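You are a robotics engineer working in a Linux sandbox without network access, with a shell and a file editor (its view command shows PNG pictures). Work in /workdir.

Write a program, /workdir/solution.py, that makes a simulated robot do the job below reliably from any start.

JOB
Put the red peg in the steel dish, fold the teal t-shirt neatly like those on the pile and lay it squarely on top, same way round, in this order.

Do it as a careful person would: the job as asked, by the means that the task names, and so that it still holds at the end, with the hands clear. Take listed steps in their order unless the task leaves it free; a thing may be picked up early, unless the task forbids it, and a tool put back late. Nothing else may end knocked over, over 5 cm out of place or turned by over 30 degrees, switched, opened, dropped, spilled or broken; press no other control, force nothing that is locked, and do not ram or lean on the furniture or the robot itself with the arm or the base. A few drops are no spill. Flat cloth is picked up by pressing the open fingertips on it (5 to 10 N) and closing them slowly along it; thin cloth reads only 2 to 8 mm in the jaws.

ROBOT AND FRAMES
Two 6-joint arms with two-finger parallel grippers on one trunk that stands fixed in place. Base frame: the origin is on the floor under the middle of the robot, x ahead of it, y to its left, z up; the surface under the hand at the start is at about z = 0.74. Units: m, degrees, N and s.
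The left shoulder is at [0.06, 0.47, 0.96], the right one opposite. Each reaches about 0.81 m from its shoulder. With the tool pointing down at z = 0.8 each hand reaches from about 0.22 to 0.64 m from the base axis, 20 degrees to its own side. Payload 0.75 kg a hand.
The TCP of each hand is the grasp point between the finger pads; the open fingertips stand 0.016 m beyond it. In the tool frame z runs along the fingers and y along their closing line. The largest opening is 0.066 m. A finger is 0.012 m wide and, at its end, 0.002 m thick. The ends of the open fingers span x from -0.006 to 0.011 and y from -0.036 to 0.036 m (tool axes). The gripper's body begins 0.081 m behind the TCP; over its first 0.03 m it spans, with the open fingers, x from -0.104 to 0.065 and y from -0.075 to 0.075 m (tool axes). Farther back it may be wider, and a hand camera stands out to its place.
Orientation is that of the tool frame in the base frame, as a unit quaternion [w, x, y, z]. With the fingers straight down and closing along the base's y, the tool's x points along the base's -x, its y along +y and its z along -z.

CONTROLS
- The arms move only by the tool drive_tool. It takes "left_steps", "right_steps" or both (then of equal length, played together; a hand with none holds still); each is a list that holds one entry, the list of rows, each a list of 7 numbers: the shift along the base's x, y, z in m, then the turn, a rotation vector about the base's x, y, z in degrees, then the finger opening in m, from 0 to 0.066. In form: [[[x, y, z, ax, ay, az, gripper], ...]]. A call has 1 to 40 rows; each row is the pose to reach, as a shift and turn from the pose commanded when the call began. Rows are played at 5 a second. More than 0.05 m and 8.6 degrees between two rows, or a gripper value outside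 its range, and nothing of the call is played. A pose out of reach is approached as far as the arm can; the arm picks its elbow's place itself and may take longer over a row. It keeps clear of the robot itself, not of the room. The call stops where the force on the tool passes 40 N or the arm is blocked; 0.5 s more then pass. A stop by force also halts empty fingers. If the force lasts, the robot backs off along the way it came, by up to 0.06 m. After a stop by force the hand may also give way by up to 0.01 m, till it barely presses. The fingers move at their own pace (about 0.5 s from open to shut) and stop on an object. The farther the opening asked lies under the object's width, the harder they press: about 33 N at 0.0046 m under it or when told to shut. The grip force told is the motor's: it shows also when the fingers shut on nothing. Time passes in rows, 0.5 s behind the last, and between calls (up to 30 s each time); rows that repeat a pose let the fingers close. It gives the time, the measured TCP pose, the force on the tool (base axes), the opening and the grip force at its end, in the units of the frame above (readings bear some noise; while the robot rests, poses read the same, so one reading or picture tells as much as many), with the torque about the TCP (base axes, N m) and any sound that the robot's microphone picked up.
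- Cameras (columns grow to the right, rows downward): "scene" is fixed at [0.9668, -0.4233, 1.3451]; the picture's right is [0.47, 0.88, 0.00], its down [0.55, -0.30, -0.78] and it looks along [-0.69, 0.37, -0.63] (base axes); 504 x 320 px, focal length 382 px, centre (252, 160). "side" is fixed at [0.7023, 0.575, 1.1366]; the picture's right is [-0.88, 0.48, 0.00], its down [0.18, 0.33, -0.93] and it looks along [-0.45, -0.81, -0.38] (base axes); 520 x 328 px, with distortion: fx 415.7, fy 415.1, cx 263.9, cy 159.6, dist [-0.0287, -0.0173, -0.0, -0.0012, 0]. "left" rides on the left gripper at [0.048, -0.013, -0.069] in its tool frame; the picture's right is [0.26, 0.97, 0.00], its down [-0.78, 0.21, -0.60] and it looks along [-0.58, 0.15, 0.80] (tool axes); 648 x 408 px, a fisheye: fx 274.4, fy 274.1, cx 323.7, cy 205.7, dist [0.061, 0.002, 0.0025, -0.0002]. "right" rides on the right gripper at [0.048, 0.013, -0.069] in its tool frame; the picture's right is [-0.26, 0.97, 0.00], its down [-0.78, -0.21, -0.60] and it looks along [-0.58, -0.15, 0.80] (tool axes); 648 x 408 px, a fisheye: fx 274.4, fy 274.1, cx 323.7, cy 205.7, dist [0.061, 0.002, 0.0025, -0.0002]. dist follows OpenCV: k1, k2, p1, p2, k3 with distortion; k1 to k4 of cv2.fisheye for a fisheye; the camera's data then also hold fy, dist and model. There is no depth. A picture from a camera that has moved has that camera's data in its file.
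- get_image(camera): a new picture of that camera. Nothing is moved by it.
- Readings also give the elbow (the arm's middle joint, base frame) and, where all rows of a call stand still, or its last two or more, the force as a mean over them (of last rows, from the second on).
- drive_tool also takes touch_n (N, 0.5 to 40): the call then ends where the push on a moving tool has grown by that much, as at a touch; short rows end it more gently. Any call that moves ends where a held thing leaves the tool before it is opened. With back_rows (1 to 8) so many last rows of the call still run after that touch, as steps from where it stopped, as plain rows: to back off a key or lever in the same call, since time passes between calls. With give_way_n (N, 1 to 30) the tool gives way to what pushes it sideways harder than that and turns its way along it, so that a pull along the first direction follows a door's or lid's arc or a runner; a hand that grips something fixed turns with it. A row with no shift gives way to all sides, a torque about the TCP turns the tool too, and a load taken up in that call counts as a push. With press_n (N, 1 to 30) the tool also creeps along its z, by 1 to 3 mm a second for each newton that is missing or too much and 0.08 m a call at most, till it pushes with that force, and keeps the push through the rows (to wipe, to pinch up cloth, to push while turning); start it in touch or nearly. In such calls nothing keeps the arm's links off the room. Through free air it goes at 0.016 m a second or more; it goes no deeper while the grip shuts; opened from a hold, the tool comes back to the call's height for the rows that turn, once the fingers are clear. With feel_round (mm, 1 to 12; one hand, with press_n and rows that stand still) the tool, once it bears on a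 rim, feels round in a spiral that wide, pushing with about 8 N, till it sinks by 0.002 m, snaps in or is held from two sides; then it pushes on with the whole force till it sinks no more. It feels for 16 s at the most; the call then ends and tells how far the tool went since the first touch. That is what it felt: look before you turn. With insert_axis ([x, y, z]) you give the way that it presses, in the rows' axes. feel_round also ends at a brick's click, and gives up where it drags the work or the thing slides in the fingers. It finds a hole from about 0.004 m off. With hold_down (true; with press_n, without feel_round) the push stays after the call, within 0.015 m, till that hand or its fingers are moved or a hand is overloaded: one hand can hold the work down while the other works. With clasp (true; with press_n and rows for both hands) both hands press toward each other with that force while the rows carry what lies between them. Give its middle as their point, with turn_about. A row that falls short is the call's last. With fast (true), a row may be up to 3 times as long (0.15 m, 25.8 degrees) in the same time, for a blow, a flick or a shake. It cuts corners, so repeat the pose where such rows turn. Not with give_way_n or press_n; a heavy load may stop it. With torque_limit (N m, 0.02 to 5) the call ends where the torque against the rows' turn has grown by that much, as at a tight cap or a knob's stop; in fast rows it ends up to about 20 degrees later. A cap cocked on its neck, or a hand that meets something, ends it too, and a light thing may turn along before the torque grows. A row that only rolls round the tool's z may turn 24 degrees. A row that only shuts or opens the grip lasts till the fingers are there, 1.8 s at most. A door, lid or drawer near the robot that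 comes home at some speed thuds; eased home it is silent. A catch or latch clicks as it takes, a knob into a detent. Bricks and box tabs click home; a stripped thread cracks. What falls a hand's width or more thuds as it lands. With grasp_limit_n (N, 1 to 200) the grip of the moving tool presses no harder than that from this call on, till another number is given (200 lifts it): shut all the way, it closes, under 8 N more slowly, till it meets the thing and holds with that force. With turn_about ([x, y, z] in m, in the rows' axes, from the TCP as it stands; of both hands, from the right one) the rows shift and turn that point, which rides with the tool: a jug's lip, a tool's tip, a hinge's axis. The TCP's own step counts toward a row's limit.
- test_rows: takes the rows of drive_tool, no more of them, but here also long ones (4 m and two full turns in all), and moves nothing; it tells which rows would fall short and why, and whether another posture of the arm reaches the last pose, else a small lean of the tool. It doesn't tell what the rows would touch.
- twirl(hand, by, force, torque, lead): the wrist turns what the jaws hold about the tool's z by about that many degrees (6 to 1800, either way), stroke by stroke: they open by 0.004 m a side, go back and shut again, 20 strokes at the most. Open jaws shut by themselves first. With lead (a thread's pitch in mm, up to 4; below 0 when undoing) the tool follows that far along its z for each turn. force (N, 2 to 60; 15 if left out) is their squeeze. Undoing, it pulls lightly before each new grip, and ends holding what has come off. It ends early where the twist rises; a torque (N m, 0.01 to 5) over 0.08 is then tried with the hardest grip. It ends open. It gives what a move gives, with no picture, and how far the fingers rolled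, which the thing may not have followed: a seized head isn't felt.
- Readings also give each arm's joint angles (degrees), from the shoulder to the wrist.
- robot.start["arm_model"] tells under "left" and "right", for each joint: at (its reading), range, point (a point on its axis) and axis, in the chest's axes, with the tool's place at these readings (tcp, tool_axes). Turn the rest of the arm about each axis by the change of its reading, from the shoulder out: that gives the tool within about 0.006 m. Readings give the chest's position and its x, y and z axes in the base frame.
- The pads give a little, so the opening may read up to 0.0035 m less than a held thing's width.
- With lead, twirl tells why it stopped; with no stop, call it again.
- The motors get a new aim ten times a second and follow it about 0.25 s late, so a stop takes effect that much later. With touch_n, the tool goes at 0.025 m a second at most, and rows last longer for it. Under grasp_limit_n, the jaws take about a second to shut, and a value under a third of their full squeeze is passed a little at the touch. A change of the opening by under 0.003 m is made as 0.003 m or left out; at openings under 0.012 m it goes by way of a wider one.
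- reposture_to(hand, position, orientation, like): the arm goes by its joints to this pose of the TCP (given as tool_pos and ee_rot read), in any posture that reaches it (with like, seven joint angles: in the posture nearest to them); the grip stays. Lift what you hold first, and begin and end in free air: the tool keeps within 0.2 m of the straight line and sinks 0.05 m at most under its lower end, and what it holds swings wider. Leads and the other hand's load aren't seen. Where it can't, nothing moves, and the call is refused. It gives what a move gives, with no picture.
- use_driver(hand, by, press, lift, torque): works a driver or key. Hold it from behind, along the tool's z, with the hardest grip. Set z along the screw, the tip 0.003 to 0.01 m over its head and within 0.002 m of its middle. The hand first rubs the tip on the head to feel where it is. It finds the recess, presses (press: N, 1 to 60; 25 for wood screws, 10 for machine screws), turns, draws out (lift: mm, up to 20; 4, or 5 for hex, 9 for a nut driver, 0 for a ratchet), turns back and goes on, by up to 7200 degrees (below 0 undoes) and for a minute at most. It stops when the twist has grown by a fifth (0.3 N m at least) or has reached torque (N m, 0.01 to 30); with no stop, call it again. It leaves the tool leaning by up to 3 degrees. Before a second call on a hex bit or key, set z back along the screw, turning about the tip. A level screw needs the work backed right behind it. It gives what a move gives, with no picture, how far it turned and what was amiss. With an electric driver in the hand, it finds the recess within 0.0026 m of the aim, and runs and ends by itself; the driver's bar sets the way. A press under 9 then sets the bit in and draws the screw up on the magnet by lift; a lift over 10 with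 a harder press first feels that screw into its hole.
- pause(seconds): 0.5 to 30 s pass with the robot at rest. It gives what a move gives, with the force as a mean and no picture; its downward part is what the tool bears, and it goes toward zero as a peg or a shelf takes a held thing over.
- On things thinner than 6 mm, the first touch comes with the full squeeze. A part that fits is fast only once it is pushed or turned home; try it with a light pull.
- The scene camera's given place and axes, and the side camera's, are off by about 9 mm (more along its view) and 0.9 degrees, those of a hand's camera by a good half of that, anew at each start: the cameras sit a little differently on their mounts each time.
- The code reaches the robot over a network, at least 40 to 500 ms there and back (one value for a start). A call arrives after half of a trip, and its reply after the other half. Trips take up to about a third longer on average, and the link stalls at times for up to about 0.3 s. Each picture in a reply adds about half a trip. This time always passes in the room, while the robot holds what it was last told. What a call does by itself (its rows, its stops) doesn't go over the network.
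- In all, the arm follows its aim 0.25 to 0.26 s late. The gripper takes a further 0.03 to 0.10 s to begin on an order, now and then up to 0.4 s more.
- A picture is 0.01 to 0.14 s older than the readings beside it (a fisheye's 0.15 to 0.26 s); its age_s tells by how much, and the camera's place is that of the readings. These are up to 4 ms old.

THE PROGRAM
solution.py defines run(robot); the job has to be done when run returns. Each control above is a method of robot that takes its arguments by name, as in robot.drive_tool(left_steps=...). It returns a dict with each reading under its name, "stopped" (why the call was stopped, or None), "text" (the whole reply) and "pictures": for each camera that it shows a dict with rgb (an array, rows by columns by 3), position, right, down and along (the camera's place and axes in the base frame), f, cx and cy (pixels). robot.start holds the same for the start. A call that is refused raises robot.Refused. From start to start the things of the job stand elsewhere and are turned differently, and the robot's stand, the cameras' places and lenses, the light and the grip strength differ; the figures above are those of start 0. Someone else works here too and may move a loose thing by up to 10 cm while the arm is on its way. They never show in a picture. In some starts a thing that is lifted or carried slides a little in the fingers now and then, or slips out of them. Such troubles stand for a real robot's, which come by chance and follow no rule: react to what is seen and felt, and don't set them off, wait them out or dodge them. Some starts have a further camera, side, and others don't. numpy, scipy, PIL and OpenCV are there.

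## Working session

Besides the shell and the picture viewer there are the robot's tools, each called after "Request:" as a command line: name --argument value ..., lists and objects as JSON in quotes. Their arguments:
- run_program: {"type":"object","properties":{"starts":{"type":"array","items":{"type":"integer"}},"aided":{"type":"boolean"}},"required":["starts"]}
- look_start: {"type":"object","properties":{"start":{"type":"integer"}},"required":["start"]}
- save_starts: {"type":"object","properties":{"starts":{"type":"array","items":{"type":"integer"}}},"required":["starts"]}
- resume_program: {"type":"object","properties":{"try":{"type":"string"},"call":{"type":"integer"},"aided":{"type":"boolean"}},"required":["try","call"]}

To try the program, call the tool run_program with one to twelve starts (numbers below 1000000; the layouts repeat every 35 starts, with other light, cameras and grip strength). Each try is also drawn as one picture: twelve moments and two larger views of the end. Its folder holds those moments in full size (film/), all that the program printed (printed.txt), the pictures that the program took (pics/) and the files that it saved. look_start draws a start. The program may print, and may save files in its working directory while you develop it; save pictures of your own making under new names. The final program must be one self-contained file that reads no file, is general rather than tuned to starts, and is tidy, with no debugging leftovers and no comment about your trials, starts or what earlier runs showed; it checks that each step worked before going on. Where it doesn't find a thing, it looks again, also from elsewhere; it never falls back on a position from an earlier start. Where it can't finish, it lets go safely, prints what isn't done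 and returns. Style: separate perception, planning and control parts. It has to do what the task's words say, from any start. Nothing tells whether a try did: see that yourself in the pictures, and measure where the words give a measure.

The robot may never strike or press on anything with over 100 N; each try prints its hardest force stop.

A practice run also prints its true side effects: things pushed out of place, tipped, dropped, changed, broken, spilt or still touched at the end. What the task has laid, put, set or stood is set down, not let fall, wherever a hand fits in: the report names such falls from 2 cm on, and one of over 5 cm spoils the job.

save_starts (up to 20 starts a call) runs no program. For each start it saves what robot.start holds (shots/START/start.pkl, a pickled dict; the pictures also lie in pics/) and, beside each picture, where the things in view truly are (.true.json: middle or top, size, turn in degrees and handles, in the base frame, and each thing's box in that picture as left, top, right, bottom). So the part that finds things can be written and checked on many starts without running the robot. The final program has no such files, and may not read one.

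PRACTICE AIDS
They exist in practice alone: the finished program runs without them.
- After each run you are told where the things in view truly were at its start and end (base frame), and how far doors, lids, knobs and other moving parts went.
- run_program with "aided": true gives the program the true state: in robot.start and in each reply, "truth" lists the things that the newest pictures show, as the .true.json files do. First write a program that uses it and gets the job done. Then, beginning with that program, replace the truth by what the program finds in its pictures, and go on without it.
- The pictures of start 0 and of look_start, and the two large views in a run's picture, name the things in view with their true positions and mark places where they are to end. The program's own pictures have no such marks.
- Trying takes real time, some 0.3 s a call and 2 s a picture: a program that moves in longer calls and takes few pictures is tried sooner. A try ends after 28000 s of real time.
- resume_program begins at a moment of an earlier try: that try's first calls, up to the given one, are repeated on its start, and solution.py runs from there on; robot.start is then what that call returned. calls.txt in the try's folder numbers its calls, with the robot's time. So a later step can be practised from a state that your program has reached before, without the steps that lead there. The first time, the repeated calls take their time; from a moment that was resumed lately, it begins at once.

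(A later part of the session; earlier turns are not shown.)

```bash
cd /workdir && ls runs | tail -15 && for s in 12 13 14 15 16 17 18 19 20 21 22 23; do echo "== $s"; awk '/LAND|OVERHANG|MISSED|SLIPPED|OFF|!!/' runs/024_start$s/log.txt | cut -c1-200; done
```

```text
023_start7
023_start8
023_start9
024_start12
024_start13
024_start14
024_start15
024_start16
024_start17
024_start18
024_start19
024_start20
024_start21
024_start22
024_start23
== 12
  LAND [array([0.39 , 0.068]), array([ 0.381, -0.068])] slant [-5, 15]
  !! False stopped in row 2 (right hand): the force on the tool passed its limit at 42 N (the readings are from after the stop); the commanded pose is now the measured one ['stopped in row 2 (right ha
  OVERHANG -0.002 skew -2.0
  OFF [0.008 0.011] 6 size 0.166 0.226
== 13
  MISSED ['right']
  LAND [array([0.392, 0.069]), array([ 0.384, -0.064])] slant [-5, 20]
  OVERHANG 0.011 skew -2.0
  OFF [ 0.014 -0.   ] -6 size 0.176 0.222
  !! False stopped in row 3 (left hand): the force on the tool passed its limit at 40 N (the readings are from after the stop); the commanded pose is now the measured one ['stopped in row 3 (left hand
== 14
  LAND [array([0.388, 0.07 ]), array([ 0.383, -0.068])] slant [-3, 9]
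  OVERHANG 0.014 skew -2.0
  OVERHANG 0.01 skew 2.0
  OFF [0.009 0.003] 7 size 0.194 0.224
  !! False stopped in row 3 (left hand): the force on the tool passed its limit at 40 N (the readings are from after the stop); the commanded pose is now the measured one ['stopped in row 3 (left hand
== 15
  LAND [array([0.394, 0.062]), array([ 0.385, -0.061])] slant [-5, 15]
  !! False stopped in row 5 (right hand): the force on the tool passed its limit at 40 N (the readings are from after the stop); the commanded pose is now the measured one ['stopped in row 5 (right ha
  OVERHANG 0.016 skew -2.0
  OVERHANG 0.002 skew 2.6
  OFF [ 0.014 -0.002] -3 size 0.161 0.225
== 16
  LAND [array([0.392, 0.068]), array([ 0.387, -0.066])] slant [-5, 14]
  !! False stopped in row 4 (right hand): the force on the tool passed its limit at 44 N (the readings are from after the stop); the commanded pose is now the measured one ['stopped in row 4 (right ha
  !! False stopped in row 3 (right hand): the force on the tool passed its limit at 40 N (the readings are from after the stop); the commanded pose is now the measured one ['stopped in row 3 (right ha
  !! False stopped in row 2 (right hand): the force on the tool passed its limit at 40 N (the readings are from after the stop); the commanded pose is now the measured one ['stopped in row 2 (right ha
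  OVERHANG -0.008 skew -2.0
  OFF [ 0.014 -0.002] -1 size 0.179 0.225
  !! False stopped in row 4 (left hand): the force on the tool passed its limit at 40 N (the readings are from after the stop); the commanded pose is now the measured one ['stopped in row 4 (left hand
== 17
  !! False stopped in row 5 (left hand): the held thing left the tool; the commanded pose is now the measured one ['stopped in row 5 (left hand): the held thing left the tool; the commanded pose is no
  SLIPPED
  LAND [array([0.387, 0.055]), array([ 0.38, -0.05])] slant [-1, 15]
  OVERHANG 0.001 skew -2.0
  OFF [0.014 0.   ] 1 size 0.165 0.229
  !! False stopped in row 4 (left hand): the force on the tool passed its limit at 40 N (the readings are from after the stop); the commanded pose is now the measured one ['stopped in row 4 (left hand
== 18
  LAND [array([0.369, 0.059]), array([ 0.362, -0.056])] slant [-2, 4]
  !! False stopped in row 4 (right hand): the force on the tool passed its limit at 43 N (the readings are from after the stop); the commanded pose is now the measured one ['stopped in row 4 (right ha
  !! False stopped in row 3 (right hand): the force on the tool passed its limit at 47 N (the readings are from after the stop); the commanded pose is now the measured one ['stopped in row 3 (right ha
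  !! False stopped in row 5 (right hand): the force on the tool passed its limit at 40 N (the readings are from after the stop); the commanded pose is now the measured one ['stopped in row 5 (right ha
  OVERHANG -0.01 skew -2.0
  OVERHANG 0.002 skew -6.0
  OFF [0.004 0.002] -2 size 0.158 0.228
== 19
  LAND [array([0.382, 0.074]), array([ 0.376, -0.068])] slant [-5, 3]
  OVERHANG 0.003 skew -2.0
  OFF [ 0.007 -0.001] -5 size 0.169 0.226
== 20
  LAND [array([0.367, 0.07 ]), array([ 0.364, -0.067])] slant [-6, 12]
  OVERHANG -0.008 skew -2.0
  OFF [ 0.012 -0.001] -3 size 0.173 0.234
== 21
  LAND [array([0.375, 0.066]), array([ 0.366, -0.063])] slant [-4, 11]
  OVERHANG -0.003 skew -2.0
  OFF [ 0.011 -0.002] -4 size 0.152 0.216
== 22
  LAND [array([0.387, 0.069]), array([ 0.376, -0.068])] slant [-4, 8]
  OVERHANG 0.012 skew -2.0
  OFF [ 0.017 -0.005] -1 size 0.181 0.228
== 23
  LAND [array([0.403, 0.069]), array([ 0.395, -0.066])] slant [-5, 17]
  !! False stopped in row 4 (right hand): the force on the tool passed its limit at 40 N (the readings are from after the stop); the commanded pose is now the measured one ['stopped in row 4 (right ha
  OVERHANG 0.016 skew -2.0
  OVERHANG 0.011 skew 2.8
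  OFF [ 0.008 -0.009] -6 size 0.164 0.223
```

```bash
cd /workdir && cat src/40_job.py
```

```text
# ======================================================================================
# The job
# ======================================================================================

V = {}  #DEV
# Views of the whole table: for each hand a spot, a height, a yaw and a tilt.
SURVEY = ((((0.32, 0.20), 0.27, 0, 0), ((0.30, -0.15), 0.27, 0, 0)),
          (((0.50, 0.22), 0.20, 0, 12), ((0.48, -0.14), 0.20, 20, 15)),
          (((0.50, 0.27), 0.16, -80, 20), ((0.45, -0.10), 0.18, 80, 25)),
          (((0.30, 0.30), 0.17, -60, 10), ((0.31, -0.05), 0.17, 60, 15)))
# Spots and yaws from which the right hand looks over its side of the table.
LOOKOUTS = (((0.33, -0.38), 80), ((0.40, -0.33), 0), ((0.36, -0.46), -20), ((0.36, -0.22), -70),
            ((0.50, -0.36), -80), ((0.45, -0.15), 30))
# Where the shirt is brought for each fold, so that both hands reach its edge and the fold's far side.
FOR_LEFT_FOLD = Frame((0.47, -0.10), 84)
FOR_RIGHT_FOLD = Frame((0.32, -0.11), 90)
FOR_WAIST_FOLD = Frame((0.379, -0.08), 54)
# How far outside a side's fold the cloth is mirrored, at the hem and at the shoulder, as the bend takes up cloth.
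FOLD_ALLOWANCE = {"left": (0.021, 0.013), "right": (0.005, 0.013)}
# Where the middles of the folded shirt and of the pile must be for both hands to reach both.
FOR_LIFTING = Frame((0.32, 0.115), 150)
FOR_LAYING = (0.325, -0.155)


class Job:
    def __init__(self, robot):
        self.rig = Rig(robot)
        self.shirt = self.pile = self.peg = self.dish = None
        self.to_do = {"peg": "put the red peg in the steel dish", "fold": "fold the teal t-shirt",
                      "lay": "lay the t-shirt squarely on the pile"}

    def do(self):
        self.get_bearings()
        self.put_peg_in_dish()
        del self.to_do["peg"]
        self.fold_shirt()
        del self.to_do["fold"]
        self.turn_bundle()
        self.look_at_pile()
        home = self.pile.shirt.middle
        self.to_do["pile"] = "put the pile back in its place"
        try:
            self.fetch_pile()
            self.lay_on_pile()
        finally:
            self.rig.let_go()
            self.return_pile(home)
        self.check_peg()

    # ---- Looking round ----

    def get_bearings(self):
        """Find the shirt, the hands' errors, the pile, the dish and the peg."""
        rig = self.rig
        tag('cal')  #DEV
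        views = [rig.view(hand, rig.robot.start) for hand in HANDS]
        for higher in (0.0, 0.03, 0.06):
            for poses in SURVEY:
                views += rig.look({hand: raised(hand_pose(*pose), higher) for hand, pose in zip(HANDS, poses)})
            for hand in HANDS:
                rig[hand].eye.mount = find_mount([view for view in views if view.eye is rig[hand].eye])
            self.shirt, quality = calibrate(views, [rig[hand].eye for hand in HANDS])
            show(self.shirt, quality)  #DEV
            if quality > 0.7:
                break
            views = []
        else:
            raise GiveUp("the teal t-shirt is not seen lying spread out")
        tag('side')  #DEV
        views = [view for view in views if view.eye is rig["right"].eye]
        for lookouts in zip(LOOKOUTS[::2], LOOKOUTS[1::2]):
            views = [rig.look({"right": look_pose("right", spot, yaw, 0.32)})[0] for spot, yaw in lookouts] + views
            self.pile = find_pile(views[:4], self.shirt.scale)
            if self.pile:
                break
            views = []
        else:
            raise GiveUp("the pile is not seen")
        self.dish = find_dish(views) or self.look_for("steel dish", find_dish)
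        self.peg = self.see_peg(views) or self.look_for("red peg", self.see_peg)
        report(self)  #DEV

    def look_for(self, name, find, near=None, yaw=-80):
        """Look from one place after another, first round a spot if one is given, till a thing is found."""
        looks = [] if near is None else [(near, yaw, 0.22, near), (near, wrap(yaw + 90, 180), 0.3, near)]
        for spot, yaw, height, around in looks + [(spot, yaw, 0.3, None) for spot, yaw in LOOKOUTS]:
            opening = 0.0 if self.rig.holds("right") else OPEN
            found = find(self.rig.look({"right": look_pose("right", spot, yaw, height, opening)}), around)
            if found:
                return found
        raise GiveUp(f"the {name} is not seen")

    # ---- The peg ----

    def see_peg(self, views, near=None):
        return find_peg(views, self.pile, near)

    def put_peg_in_dish(self):
        for _ in range(6):
            held_at = self.pick_peg()
            if held_at is not None:
                self.set_peg_down(held_at)
            if self.peg_is_in_dish(self.peg.origin if held_at is None else self.dish.origin):
                return
        raise GiveUp("the peg does not stay in the fingers or in the dish")

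    def pick_peg(self):
        """Close in on the peg and lift it; gives the height at which it was gripped, or None."""
        rig = self.rig
        tag('peg')  #DEV
        yaw = wrap(self.peg.angle - 20, 180) + 20
        for height in (0.12, 0.05, 0.05, 0.05):
            views = rig.look({"right": raised(reaching_pose("right", self.peg.origin, 0.003, tool_axes(yaw), OPEN), height)})
            peg = self.see_peg(views, self.peg.origin)
            if peg is None or height < 0.1 and np.linalg.norm(peg.origin - self.peg.origin) > 0.04:
                rig.rise(["right"], 0.15 - height)
                return None
            shift, self.peg = np.linalg.norm(peg.origin - self.peg.origin), peg
            yaw += wrap(peg.angle - yaw, 180)
            if height < 0.1 and shift < 0.015:
                break
        grip = reaching_pose("right", self.peg.origin, 0.003, tool_axes(yaw), 0.04)
        rig.move({"right": raised(grip, 0.025)})
        if rig.move({"right": grip}, step=0.01, trust=0.0):
            rig.move({"right": [grip._replace(opening=0.0)] * 3}, trust=0.0)
        held_at = rig["right"].tip[2] - TABLE
        rig.rise(["right"], 0.10, None if rig.holds("right", 0.006) else 0.04)
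        return held_at if rig.holds("right", 0.006) else None

    def set_peg_down(self, held_at):
        rig = self.rig
        tag('dish')  #DEV
        self.dish = self.look_for("steel dish", find_dish, self.dish.origin, wrap(self.dish.angle + 45, 180) - 45)
        report(self)  #DEV
        down = reaching_pose("right", self.dish.origin, held_at + 0.006, tool_axes(wrap(self.dish.angle + 45, 180) - 45))
        rig.go({"right": raised(down, 0.07)})
        if rig.holds("right"):
            rig.move({"right": down}, step=0.012, trust=0.0)
            rig.move({"right": [rig["right"].aim._replace(opening=0.028)] * 3}, trust=0.0)
            rig.rise(["right"], 0.07)

    def peg_is_in_dish(self, near):
        tag('peg check')  #DEV
        self.peg = self.look_for("red peg", self.see_peg, near)
        if np.linalg.norm(self.peg.origin - self.dish.origin) > 0.15:
            return False
        self.dish = find_dish([self.rig.view("right")], near) or self.look_for("steel dish", find_dish, self.dish.origin)
        report(self)  #DEV
        return lies_in(self.peg, self.dish)

    def check_peg(self):
        self.to_do["peg"] = "put the red peg in the steel dish"
        if not self.peg_is_in_dish(self.dish.origin):
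            self.put_peg_in_dish()
        del self.to_do["peg"]

    # ---- Handling the shirt ----

    def find_shirt(self, swing=0.0, least=0.45):
        """Look at the shirt and fit its outline anew; it may be turned by up to swing from what is expected."""
        shirt = self.shirt
        first, last = shirt.outline[:, 0].min(), shirt.outline[:, 0].max()
        if "waist" in shirt.folds:
            spots = {"left": (shirt.middle.origin + [0.0, 0.04], -20), "right": (shirt.middle.origin + [0.0, -0.2], 0)}
        else:
            spots = {"left": (shirt.frame(last - 0.11, 0.015), shirt.frame.angle - 90),
                     "right": (shirt.frame(first + 0.025, 0.015), shirt.frame.angle - 90)}
        for spots, slack in ((spots, 14), ({"left": ((0.40, 0.22), 0), "right": ((0.36, -0.10), 0)}, 26),
                             ({"left": ((0.34, 0.14), -50), "right": ((0.44, -0.18), 50)}, 38)):
            height = 0.25 if "waist" in shirt.folds else 0.3
            views = self.rig.look({hand: look_pose(hand, spot, yaw, height) for hand, (spot, yaw) in spots.items()})
            self.shirt, quality = search(views, shirt, np.arange(min(swing, 0) - slack, max(swing, 0) + slack, 3))
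            show(self.shirt, quality)  #DEV
            if quality > least:
                return
        raise GiveUp("the t-shirt does not lie as it should")

    def slide(self, goal, spots, yaws, splay=0.0):
        """Press the fingertips on two spots of the shirt, slide it to another frame and look where it has got to."""
        rig, swing = self.rig, wrap(self.shirt.frame.angle - goal.angle)
        paths = slide_paths(self.shirt.frame, goal, {hand: np.array(spot) for hand, spot in spots.items()}, yaws,
                            0.006 + 8 * self.shirt.thickness ** 2, splay)
        rig.go({hand: raised(path[0], 0.1) for hand, path in paths.items()})
        rig.press_along(paths, 6)
        rig.rise(HANDS, 0.06)
        self.shirt = self.shirt.but(goal)
        if "waist" in self.shirt.folds:
            self.shirt = self.shirt.folded(self.pile.shirt.width, self.pile.shirt.folded_length)
        tag(('rot', 'slid', 'strip', 'turned')[len(self.shirt.folds)])  #DEV
        self.find_shirt(swing, 0.4)

    def bring(self, goal, spots, yaws, tolerance):
        """Slide the shirt till both its ends are where the goal has them; yaws are those at the goal."""
        ends = np.array([(0, 0), (self.shirt.length, 0)])
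        for _ in range(4):
            if np.linalg.norm(self.shirt.frame.place(ends) - goal.place(ends), axis=1).max() < tolerance:
                return
            tag('slide%d' % (1 + len(self.shirt.folds)))  #DEV
            swing = wrap(self.shirt.frame.angle - goal.angle)
            self.slide(goal, spots, {hand: yaw + swing for hand, yaw in yaws.items()})
        raise GiveUp("the t-shirt does not slide within reach")

    def pinch(self, places, least, tilts, lean=0.0, sweep=0.015):
        """Pinch the shirt's edge at places (point, inward angle, facing, bite), so that the cloth reads least or more.

        Gives the grips and the shirt's frame as seen at each, or None with the hands open if that fails.
        """
        rig, shirt, hands = self.rig, self.shirt, list(places)
        grips, frames = {}, dict.fromkeys(hands, shirt.frame)
        name = TAG[0]  #DEV

        def grip(hand, deeper):
            point, inward, facing, bite = places[hand]
            return EdgeGrip(hand, frames[hand](*point), frames[hand].angle + inward, facing, bite + deeper,
                            tilts[hand], lean, sweep)

        for deeper, share in ((0.0, 1.0), (0.006, 0.75), (0.012, 0.4)):
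            tag(name + ' hover')  #DEV
            views = rig.look({hand: grip(hand, deeper).at_edge(0.045 + shirt.thickness)._replace(opening=OPEN)
                              for hand in hands})
            fits = {hand: align([view], shirt, places[hand][0], 0.015, 0.003) for hand, view in zip(hands, views)}
            for hand, (seen, quality) in fits.items(): log('  local', hand, ((seen.frame(*places[hand][0]) - shirt.frame(*places[hand][0])) * 1000).round(), round(quality, 2))  #DEV
            if min(quality for _, quality in fits.values()) < 0.2:
                break
            frames.update({hand: seen.frame for hand, (seen, _) in fits.items()})
            grips.update({hand: grip(hand, deeper) for hand in hands})
            rig.move({hand: grips[hand].at_edge(0.02 + shirt.thickness) for hand in hands})
            rig.press_along({hand: [grips[hand].at_edge(0.006 + shirt.thickness / 5, shut) for shut in np.linspace(0, 1, 9)]
                             for hand in hands}, 7)
            tag(name + ' pinch'); [rig.view(hand) for hand in hands]  #DEV
            hands = [hand for hand in hands if not rig.holds(hand, least * share)]
            if not hands:
                return grips, frames
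            log('  MISSED', hands)  #DEV
            self.open_and_rise(hands)
        self.open_and_rise(HANDS)
        return None

    def open_and_rise(self, hands):
        self.rig.move({hand: [self.rig[hand].aim._replace(opening=0.022)] * 3 for hand in hands})
        self.rig.rise(hands, 0.05)

    def lift(self, paths, earlier=None, **options):
        """Take pinched cloth along paths. If it slips from a hand, lay it back the way it came, let go and give False."""
        rig = self.rig
        if rig.follow(paths, holding=True, **options):
            return True
        log('  SLIPPED')  #DEV
        last = rig.progress(paths)
        ways = {hand: (earlier[hand] if earlier else []) + path[:last + 1] for hand, path in paths.items()}
        rig.follow({hand: [raised(pose, 0.01) for pose in way[::-1]] for hand, way in ways.items()}, step=0.03)
        self.open_and_rise(HANDS)
        return False

    def release(self, direction, opening, comb):
        self.rig.follow({hand: release_path(hand, self.rig[hand].aim, direction, opening, comb) for hand in HANDS})

    # ---- Folding ----

    def fold_shirt(self):
        """Fold the shirt, which lies on its face: both sides over the back, then the hem up to the collar."""
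        for fold in (self.fold_left, self.fold_right, self.fold_waist):
            for _ in range(4):
                done = fold()
                tag(('rot', 'near', 'far', 'half')[len(self.shirt.folds)])  #DEV
                self.find_shirt()
                if done:
                    break
            else:
                raise GiveUp("the cloth does not stay in the fingers")

    def fold_left(self):
        self.bring(FOR_LEFT_FOLD, {"left": (0.35, 0.06), "right": (0.06, -0.07)}, {"left": 46, "right": 86}, 0.08)
        tag('near')  #DEV
        return self.fold_side("left")

    def fold_right(self):
        self.bring(FOR_RIGHT_FOLD, {"left": (0.39, -0.03), "right": (0.05, -0.025)}, {"left": -16, "right": 54}, 0.03)
        tag('far')  #DEV
        return self.fold_side("right")

    def fold_side(self, name):
        """Turn one side over by its sleeve and its hem; the hem is made narrower, so as to lie hidden later."""
        shirt, side = self.shirt, SIDE[name]
        halves = self.pile.shirt.width / 2 + np.array([V.get('hw', -0.012), V.get('sw', -0.004)])
        at_hem, at_shoulder = side * (halves + FOLD_ALLOWANCE[name])
        crease = Frame((0, at_hem), bearing([shirt.length, at_shoulder - at_hem]))
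        pinched = self.pinch({"left": (np.array([0.30, side * 0.237]) * shirt.scale, -side * 90, -side, 0.036),
                              "right": ((0.025, side * 0.167 * shirt.scale), -side * 90, side, 0.036)},
                             0.002, dict.fromkeys(HANDS, 0.0))
        if not pinched:
            return False
        paths = {}
        for hand, grip in pinched[0].items():
            frame = pinched[1][hand]
            end = frame(*crease(*crease.local(frame.local(grip.spot)) * [1, -1]))
            paths[hand] = grip.carry(arch(grip.spot, end, 0.7, (0.008, 0.018)), (0, -15), (0, 2 * crease.angle), (grip.tilt, 0))
        if not self.lift({hand: path[:6] for hand, path in paths.items()}, step=0.03, trust=0.9):
            return False
        self.rig.follow({hand: path[6:] for hand, path in paths.items()}, step=0.03)
        self.release(-side * shirt.frame.across, 0.014, 0.03)
        self.shirt = shirt.but(**{name: side * halves})
        return True

    def fold_waist(self):
        """Lift the hem, which draws the collar within reach, and lay the hem over it."""
        rig, bite, spread, top, pull = self.rig, 0.028, 0.009, V.get('top', 0.29), 0.105
        middle = (self.shirt.folds["left"][0] + self.shirt.folds["right"][0]) / 2
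        self.bring(FOR_WAIST_FOLD, {"left": (0.415, 0.0), "right": (0.04, middle)}, {"left": -36, "right": 44}, 0.05)
        tag('half')  #DEV
        shirt = self.shirt
        left, right = shirt.folds["left"][0] - 0.02, shirt.folds["right"][0] + 0.02
        splay = np.interp(left - right, (0.08, 0.144), (28, 13))
        rig.go({"left": hand_pose(shirt.frame(0.03, left), 0.17, shirt.frame.angle + 90, -splay),
                "right": reaching_pose("right", shirt.frame(-0.01, -0.18), 0.15, tool_axes(shirt.frame.angle - 90, -splay), OPEN)})
        pinched = self.pinch({"left": ((0.0, left - 0.002), 6, 1, bite + V.get('lb', 0.006)), "right": ((0.0, right), 0, -1, bite)},
                             0.002, dict.fromkeys(HANDS, -splay), lean=5)
        if not pinched:
            return False
        grips = pinched[0]
        spots = {hand: grip.spot + SIDE[hand] * spread * shirt.frame.across for hand, grip in grips.items()}
        tops = {hand: spot - pull * shirt.frame.along for hand, spot in spots.items()}
        paths = {hand: grip.carry(descent(tops[hand], spots[hand], (top, 0.014), 0.0)[::-1], (grip.lean, 0), 0, grip.tilt)
                 for hand, grip in grips.items()}
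        if not self.lift({hand: path[:5] for hand, path in paths.items()}, step=0.03):
            return False
        rig.follow({hand: path[5:] for hand, path in paths.items()}, step=0.03, trust=0.9)
        tag('half lifted'); scene(rig)  #DEV
        views = [rig.view(hand) for hand in HANDS]
        collar = (0.44 * shirt.scale, (shirt.folds["left"][1] + shirt.folds["right"][1]) / 2)
        found, quality = max((align(views, shirt.but(shirt.frame.moved(-drawn, 0)), collar, 0.03, 0.003, radius=0.11)
                              for drawn in top + np.array([-0.03, 0, 0.03])), key=lambda pair: pair[1])
        show(found, quality)  #DEV
        frame = found.frame.moved(0, (found.folds["left"][1] + found.folds["right"][1]) / 2)
        twist = wrap(frame.angle - shirt.frame.angle)
        # The cloth is let down till it hangs from the fold, then swung over without slack.
        fold, half = shirt.length - self.pile.shirt.folded_length, np.linalg.norm(spots["left"] - spots["right"]) / 2
        for hand, grip in grips.items():
            t = SIDE[hand] * half - V.get('hoff', 0.005)
            swing = descent(frame(fold - 0.015, t), frame(2 * fold - bite - V.get('land', 0.045), t), (fold - bite, 0.028), V.get('sag', 0.25))
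            paths[hand] = grip.carry(np.r_[np.linspace(np.r_[tops[hand], top], swing[0], 4)[:-1], swing],
                                     (0, -10), (0, twist + (8 if hand == "left" else 0)), grip.tilt)
        rig.follow({hand: path[:9] for hand, path in paths.items()}, step=0.03)
        tag('half over'); scene(rig); [rig.view(hand) for hand in HANDS]  #DEV
        rig.follow({hand: path[9:] for hand, path in paths.items()}, step=0.03)
        tag('half landed'); scene(rig); [rig.view(hand) for hand in HANDS]; log('  LAND', [frame.local(rig[hand].tip).round(3) for hand in HANDS], 'slant', [round(np.degrees(np.arcsin(rig[hand].pose.axes[:2, 2] @ frame.along))) for hand in HANDS])  #DEV
        self.release(frame.along, 0.016, 0.03)
        rig.go({"left": hand_pose((0.38, 0.22), 0.25, -160), "right": hand_pose((0.42, -0.15), 0.25, -36)})
        self.shirt = Garment(frame, shirt.scale).folded(self.pile.shirt.width, self.pile.shirt.folded_length)
        return True

    def turn_bundle(self):
        """Slide the folded shirt round till its fold faces away from the robot."""
        for _ in range(6):
            middle = self.shirt.middle
            angle, shift = wrap(FOR_LIFTING.angle - middle.angle), FOR_LIFTING.origin - middle.origin
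            log('  middle', middle.origin.round(3))  #DEV
            if abs(angle) < 14 and np.linalg.norm(shift) < 0.025:
                return
            tag('slide4')  #DEV
            share = 1 / np.ceil(abs(angle) / 66 + 1e-6)
            direction = 85 - angle * share / 2
            spots = spots_abreast(self.shirt, direction)
            goal = Frame(middle.origin + share * shift, middle.angle + share * angle)
            self.slide(goal.moved(*-np.mean(list(spots.values()), 0)), spots, dict.fromkeys(HANDS, direction - 90), 14)
        raise GiveUp("the folded t-shirt does not slide within reach")

    # ---- The pile ----

    def look_at_pile(self):
        tag('end' if self.pile.covered else 'pile')  #DEV
        self.rig.go({"left": look_pose("left", (0.34, 0.24), -60, 0.25)})
        middle = self.pile.shirt.middle.origin
        for spot, yaw in (((middle + [0.03, 0], 0), (middle + [0.03, -0.03], 60)) + LOOKOUTS):
            found = find_pile(self.rig.look({"right": look_pose("right", spot, yaw, 0.32)}), self.shirt.scale, self.pile)
            if found:
                self.pile = found
                report(self)  #DEV
                return
        raise GiveUp("the pile is not seen")

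    def push_pile(self, hand, goal, tilts):
        """Push the pile sideways by its lowest shirt."""
        rig = self.rig
        for room in (0.0, 0.02, 0.04):
            approach, path = push_path(self.pile, goal, tilts, room)
            rig.go({hand: raised(approach, 0.12)})
            if (rig.move({hand: raised(approach, 0.025)}, step=0.03) and rig.move({hand: approach}, step=0.012, trust=0.3)
                    and rig[hand].tip[2] < TABLE + 0.016):
                for first in range(0, len(path), 5):
                    rig.follow({hand: path[first:first + 5]}, trust=V.get('pl', 0.3))
                rig.move({hand: path[-1]._replace(tcp=path[-1].tcp + approach.tcp - path[0].tcp)})
                self.pile = self.pile.at(goal)
                break
        rig.rise([hand], 0.13)

    def fetch_pile(self):
        """Bring the pile to where the left hand reaches it too."""
        goal = Frame(FOR_LAYING, self.pile.shirt.middle.angle)
        for _ in range(3):
            tag('push')  #DEV
            self.push_pile("right", goal, (20, 25))
            self.look_at_pile()
            if self.pile.shirt.middle.origin[1] > goal.origin[1] - 0.02:
                return
        raise GiveUp("the pile does not slide within reach")

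    def return_pile(self, home):
        home = Frame(np.maximum(home.origin, [0.305, -np.inf]), home.angle)
        for _ in range(4):
            middle = self.pile.shirt.middle
            if np.linalg.norm((middle.origin - home.origin) / [0.04, 0.022]) < 1:
                del self.to_do["pile"]
                return
            tag('return')  #DEV
            if middle.origin[1] > -0.19:
                share = (-0.21 - middle.origin[1]) / (home.origin[1] - middle.origin[1])
                self.rig.go({"right": look_pose("right", middle.origin + [0.03, -0.1])})
                self.push_pile("left", Frame(middle.origin + share * (home.origin - middle.origin), middle.angle), (38, 38))
                self.rig.go({"left": look_pose("left", (0.34, 0.24), -60, 0.25)})
            self.push_pile("right", home, (27, 36) if middle.origin[1] > home.origin[1] else (20, 25))
            self.look_at_pile()
            rig = self.rig; tag('endside'); rig.look({"right": hand_pose(home.origin + [0.03, 0.22], 0.14, 90, -15)}); scene(rig); [log('  FINAL', t) for t in rig.shown.get('truth', []) if 'shirt' in t['name']]  #DEV
        raise GiveUp("the pile does not slide back")

    def lay_on_pile(self):
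        for _ in range(3):
            if self.carry_over():
                break
            self.find_shirt(least=0.35)
            self.turn_bundle()
        else:
            raise GiveUp("the folded t-shirt does not stay in the fingers")
        rig, pile = self.rig, self.pile
        self.pile = Pile(pile.shirt, pile.top + 0.015, covered=True)
        tag('on pile')  #DEV
        rig.go({"left": look_pose("left", pile.shirt.middle.origin + [0.03, 0.3], 30, 0.2)})
        views = [rig.look({"right": look_pose("right", pile.shirt.middle.origin + [0.02, 0], yaw, 0.32)})[0] for yaw in (70, 0)]
        self.shirt, quality = align(views, pile.shirt, base=pile.top - 0.01)
        show(self.shirt, quality); log('  OFF', pile.shirt.middle.local(self.shirt.middle.origin).round(3), round(wrap(self.shirt.middle.angle - pile.shirt.middle.angle)), 'size', round(self.shirt.width, 3), round(self.shirt.folded_length, 3)); [log('  END', t) for t in rig.shown.get('truth', []) if 'shirt' in t['name']]  #DEV
        if quality > 0.3 and np.abs(pile.shirt.middle.local(self.shirt.middle.origin)).max() < 0.025:
            del self.to_do["lay"]

    def carry_over(self):
        """Lift the folded shirt by its fold till it hangs, and lay it on the pile with its other face up."""
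        rig, bite, apart, hang = self.rig, 0.044, V.get('pt', 0.048), -10
        tag('bundle')  #DEV
        views = rig.look({"left": look_pose("left", self.shirt.middle.origin + [0.02, 0.05], -60, 0.25),
                          "right": look_pose("right", self.pile.shirt.middle.origin + [0.03, -0.03], 60, 0.3)})
        shirt, quality = align(views[:1], self.shirt, slack=0.006)
        show(shirt, quality)  #DEV
        if quality < 0.35:
            return False
        self.shirt = shirt
        middle = np.interp(np.mean(shirt.folds["waist"]) + 0.05, (0, shirt.length), (shirt.folds["left"] + shirt.folds["right"]) / 2)
        places, tilts = {}, {"left": -np.interp(apart, (0.04, 0.062), (34, 28)), "right": np.interp(apart, (0.04, 0.062), (26, 15))}
        for hand in HANDS:
            t = middle - SIDE[hand] * (apart + 0.004)
            places[hand] = ((np.interp(t, (-0.1, 0.1), shirt.folds["waist"]), t), 0, -1, bite)
        rig.go({hand: hand_pose(shirt.frame(*places[hand][0]), 0.17, shirt.frame.angle - 90, tilts[hand]) for hand in HANDS})
        pinched = self.pinch(places, 0.004, tilts, sweep=0.02)
        if not pinched:
            return False
        hold = Hold(pinched[0], {hand: rig[hand].tip for hand in HANDS}, shirt.frame.angle)
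        goal, level, length = self.pile.shirt.middle, self.pile.top - TABLE + 0.005, shirt.folded_length - bite
        twist, high = wrap(goal.angle + 180 - shirt.frame.angle), level + length + 0.055
        log('  grips', [shirt.frame.local(rig[hand].tip).round(3) for hand in HANDS], 'aside', round(shirt.frame.local(hold.centre)[1] - middle, 3), 'length', round(length, 3))  #DEV
        apex = hold.centre + 0.05 * shirt.frame.along
        up = hold.carry(descent(apex, hold.centre, (high, 0.015), 0.7)[::-1], (0, hang / 2), 0)
        if not self.lift(up, step=0.03, trust=0.9):
            return False
        tag('hanging'); scene(rig); [rig.view(hand) for hand in HANDS]  #DEV
        end = goal(bite - shirt.folded_length / 2 - V.get('px', -0.008), (middle - shirt.frame.local(hold.centre)[1]) / 2)
        start, skew = end + (length + V.get('drag', 0.03)) * goal.along, V.get('skew', -2.0)
        if not self.lift(hold.carry(lifted(np.linspace(apex, start, 9), high), (hang / 2, hang), (0, twist), (0, skew - 2.5)), up,
                         step=0.02, trust=0.9):
            return False
        for tries_left in range(V.get('relay', 1), -1, -1):
            # The hanging end is let down in front of the pile and then drawn over its edge.
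            dip = level + length - V.get('dip', 0.035)
            for height in (dip + 0.045, dip + 0.02):
                rig.follow(hold.carry(lifted(np.array([start] * 2), height), hang, twist, skew - 2.5), step=0.015, trust=0.9)
            tag('over'); scene(rig)  #DEV
            paths = hold.carry(descent(start, end, (dip, level + 0.024), 0.3), (hang, 0), (twist, twist + skew), (skew - 2.5, 0))
            rig.follow({hand: path[:7] for hand, path in paths.items()}, step=0.02)
            tag('midlay'); [rig.view(hand) for hand in HANDS]  #DEV
            rig.follow({hand: path[7:] for hand, path in paths.items()}, step=0.02)
            tag('laying'); scene(rig); rig.view('left')  #DEV
            out = overhang(rig.view("right"), self.pile)
            log('  OVERHANG', out and round(out, 3), 'skew', round(skew, 1))  #DEV
            if out is None or abs(out - 0.002) < 0.011 or not tries_left or not all(map(rig.holds, HANDS)):
                break
            skew = np.clip(skew + V.get('gain', 330) * (out - 0.002), -12, 12)
            rig.follow(hold.carry(descent(start, end, (high, level + 0.03), 0.0)[::-1], (0, hang), twist, (0, skew - 2.5)),
                       step=0.03, trust=0.9)
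        self.release(-goal.along, 0.024, 0.02)
        return True


def run(robot):
    job = Job(robot)
    try:
        job.do()
    except (GiveUp, robot.Refused) as reason:
        print(f"Stopped: {reason}.")
        job.rig.let_go()
    print("Not done: " + "; ".join(job.to_do.values()) + "." if job.to_do else "Done.")
```

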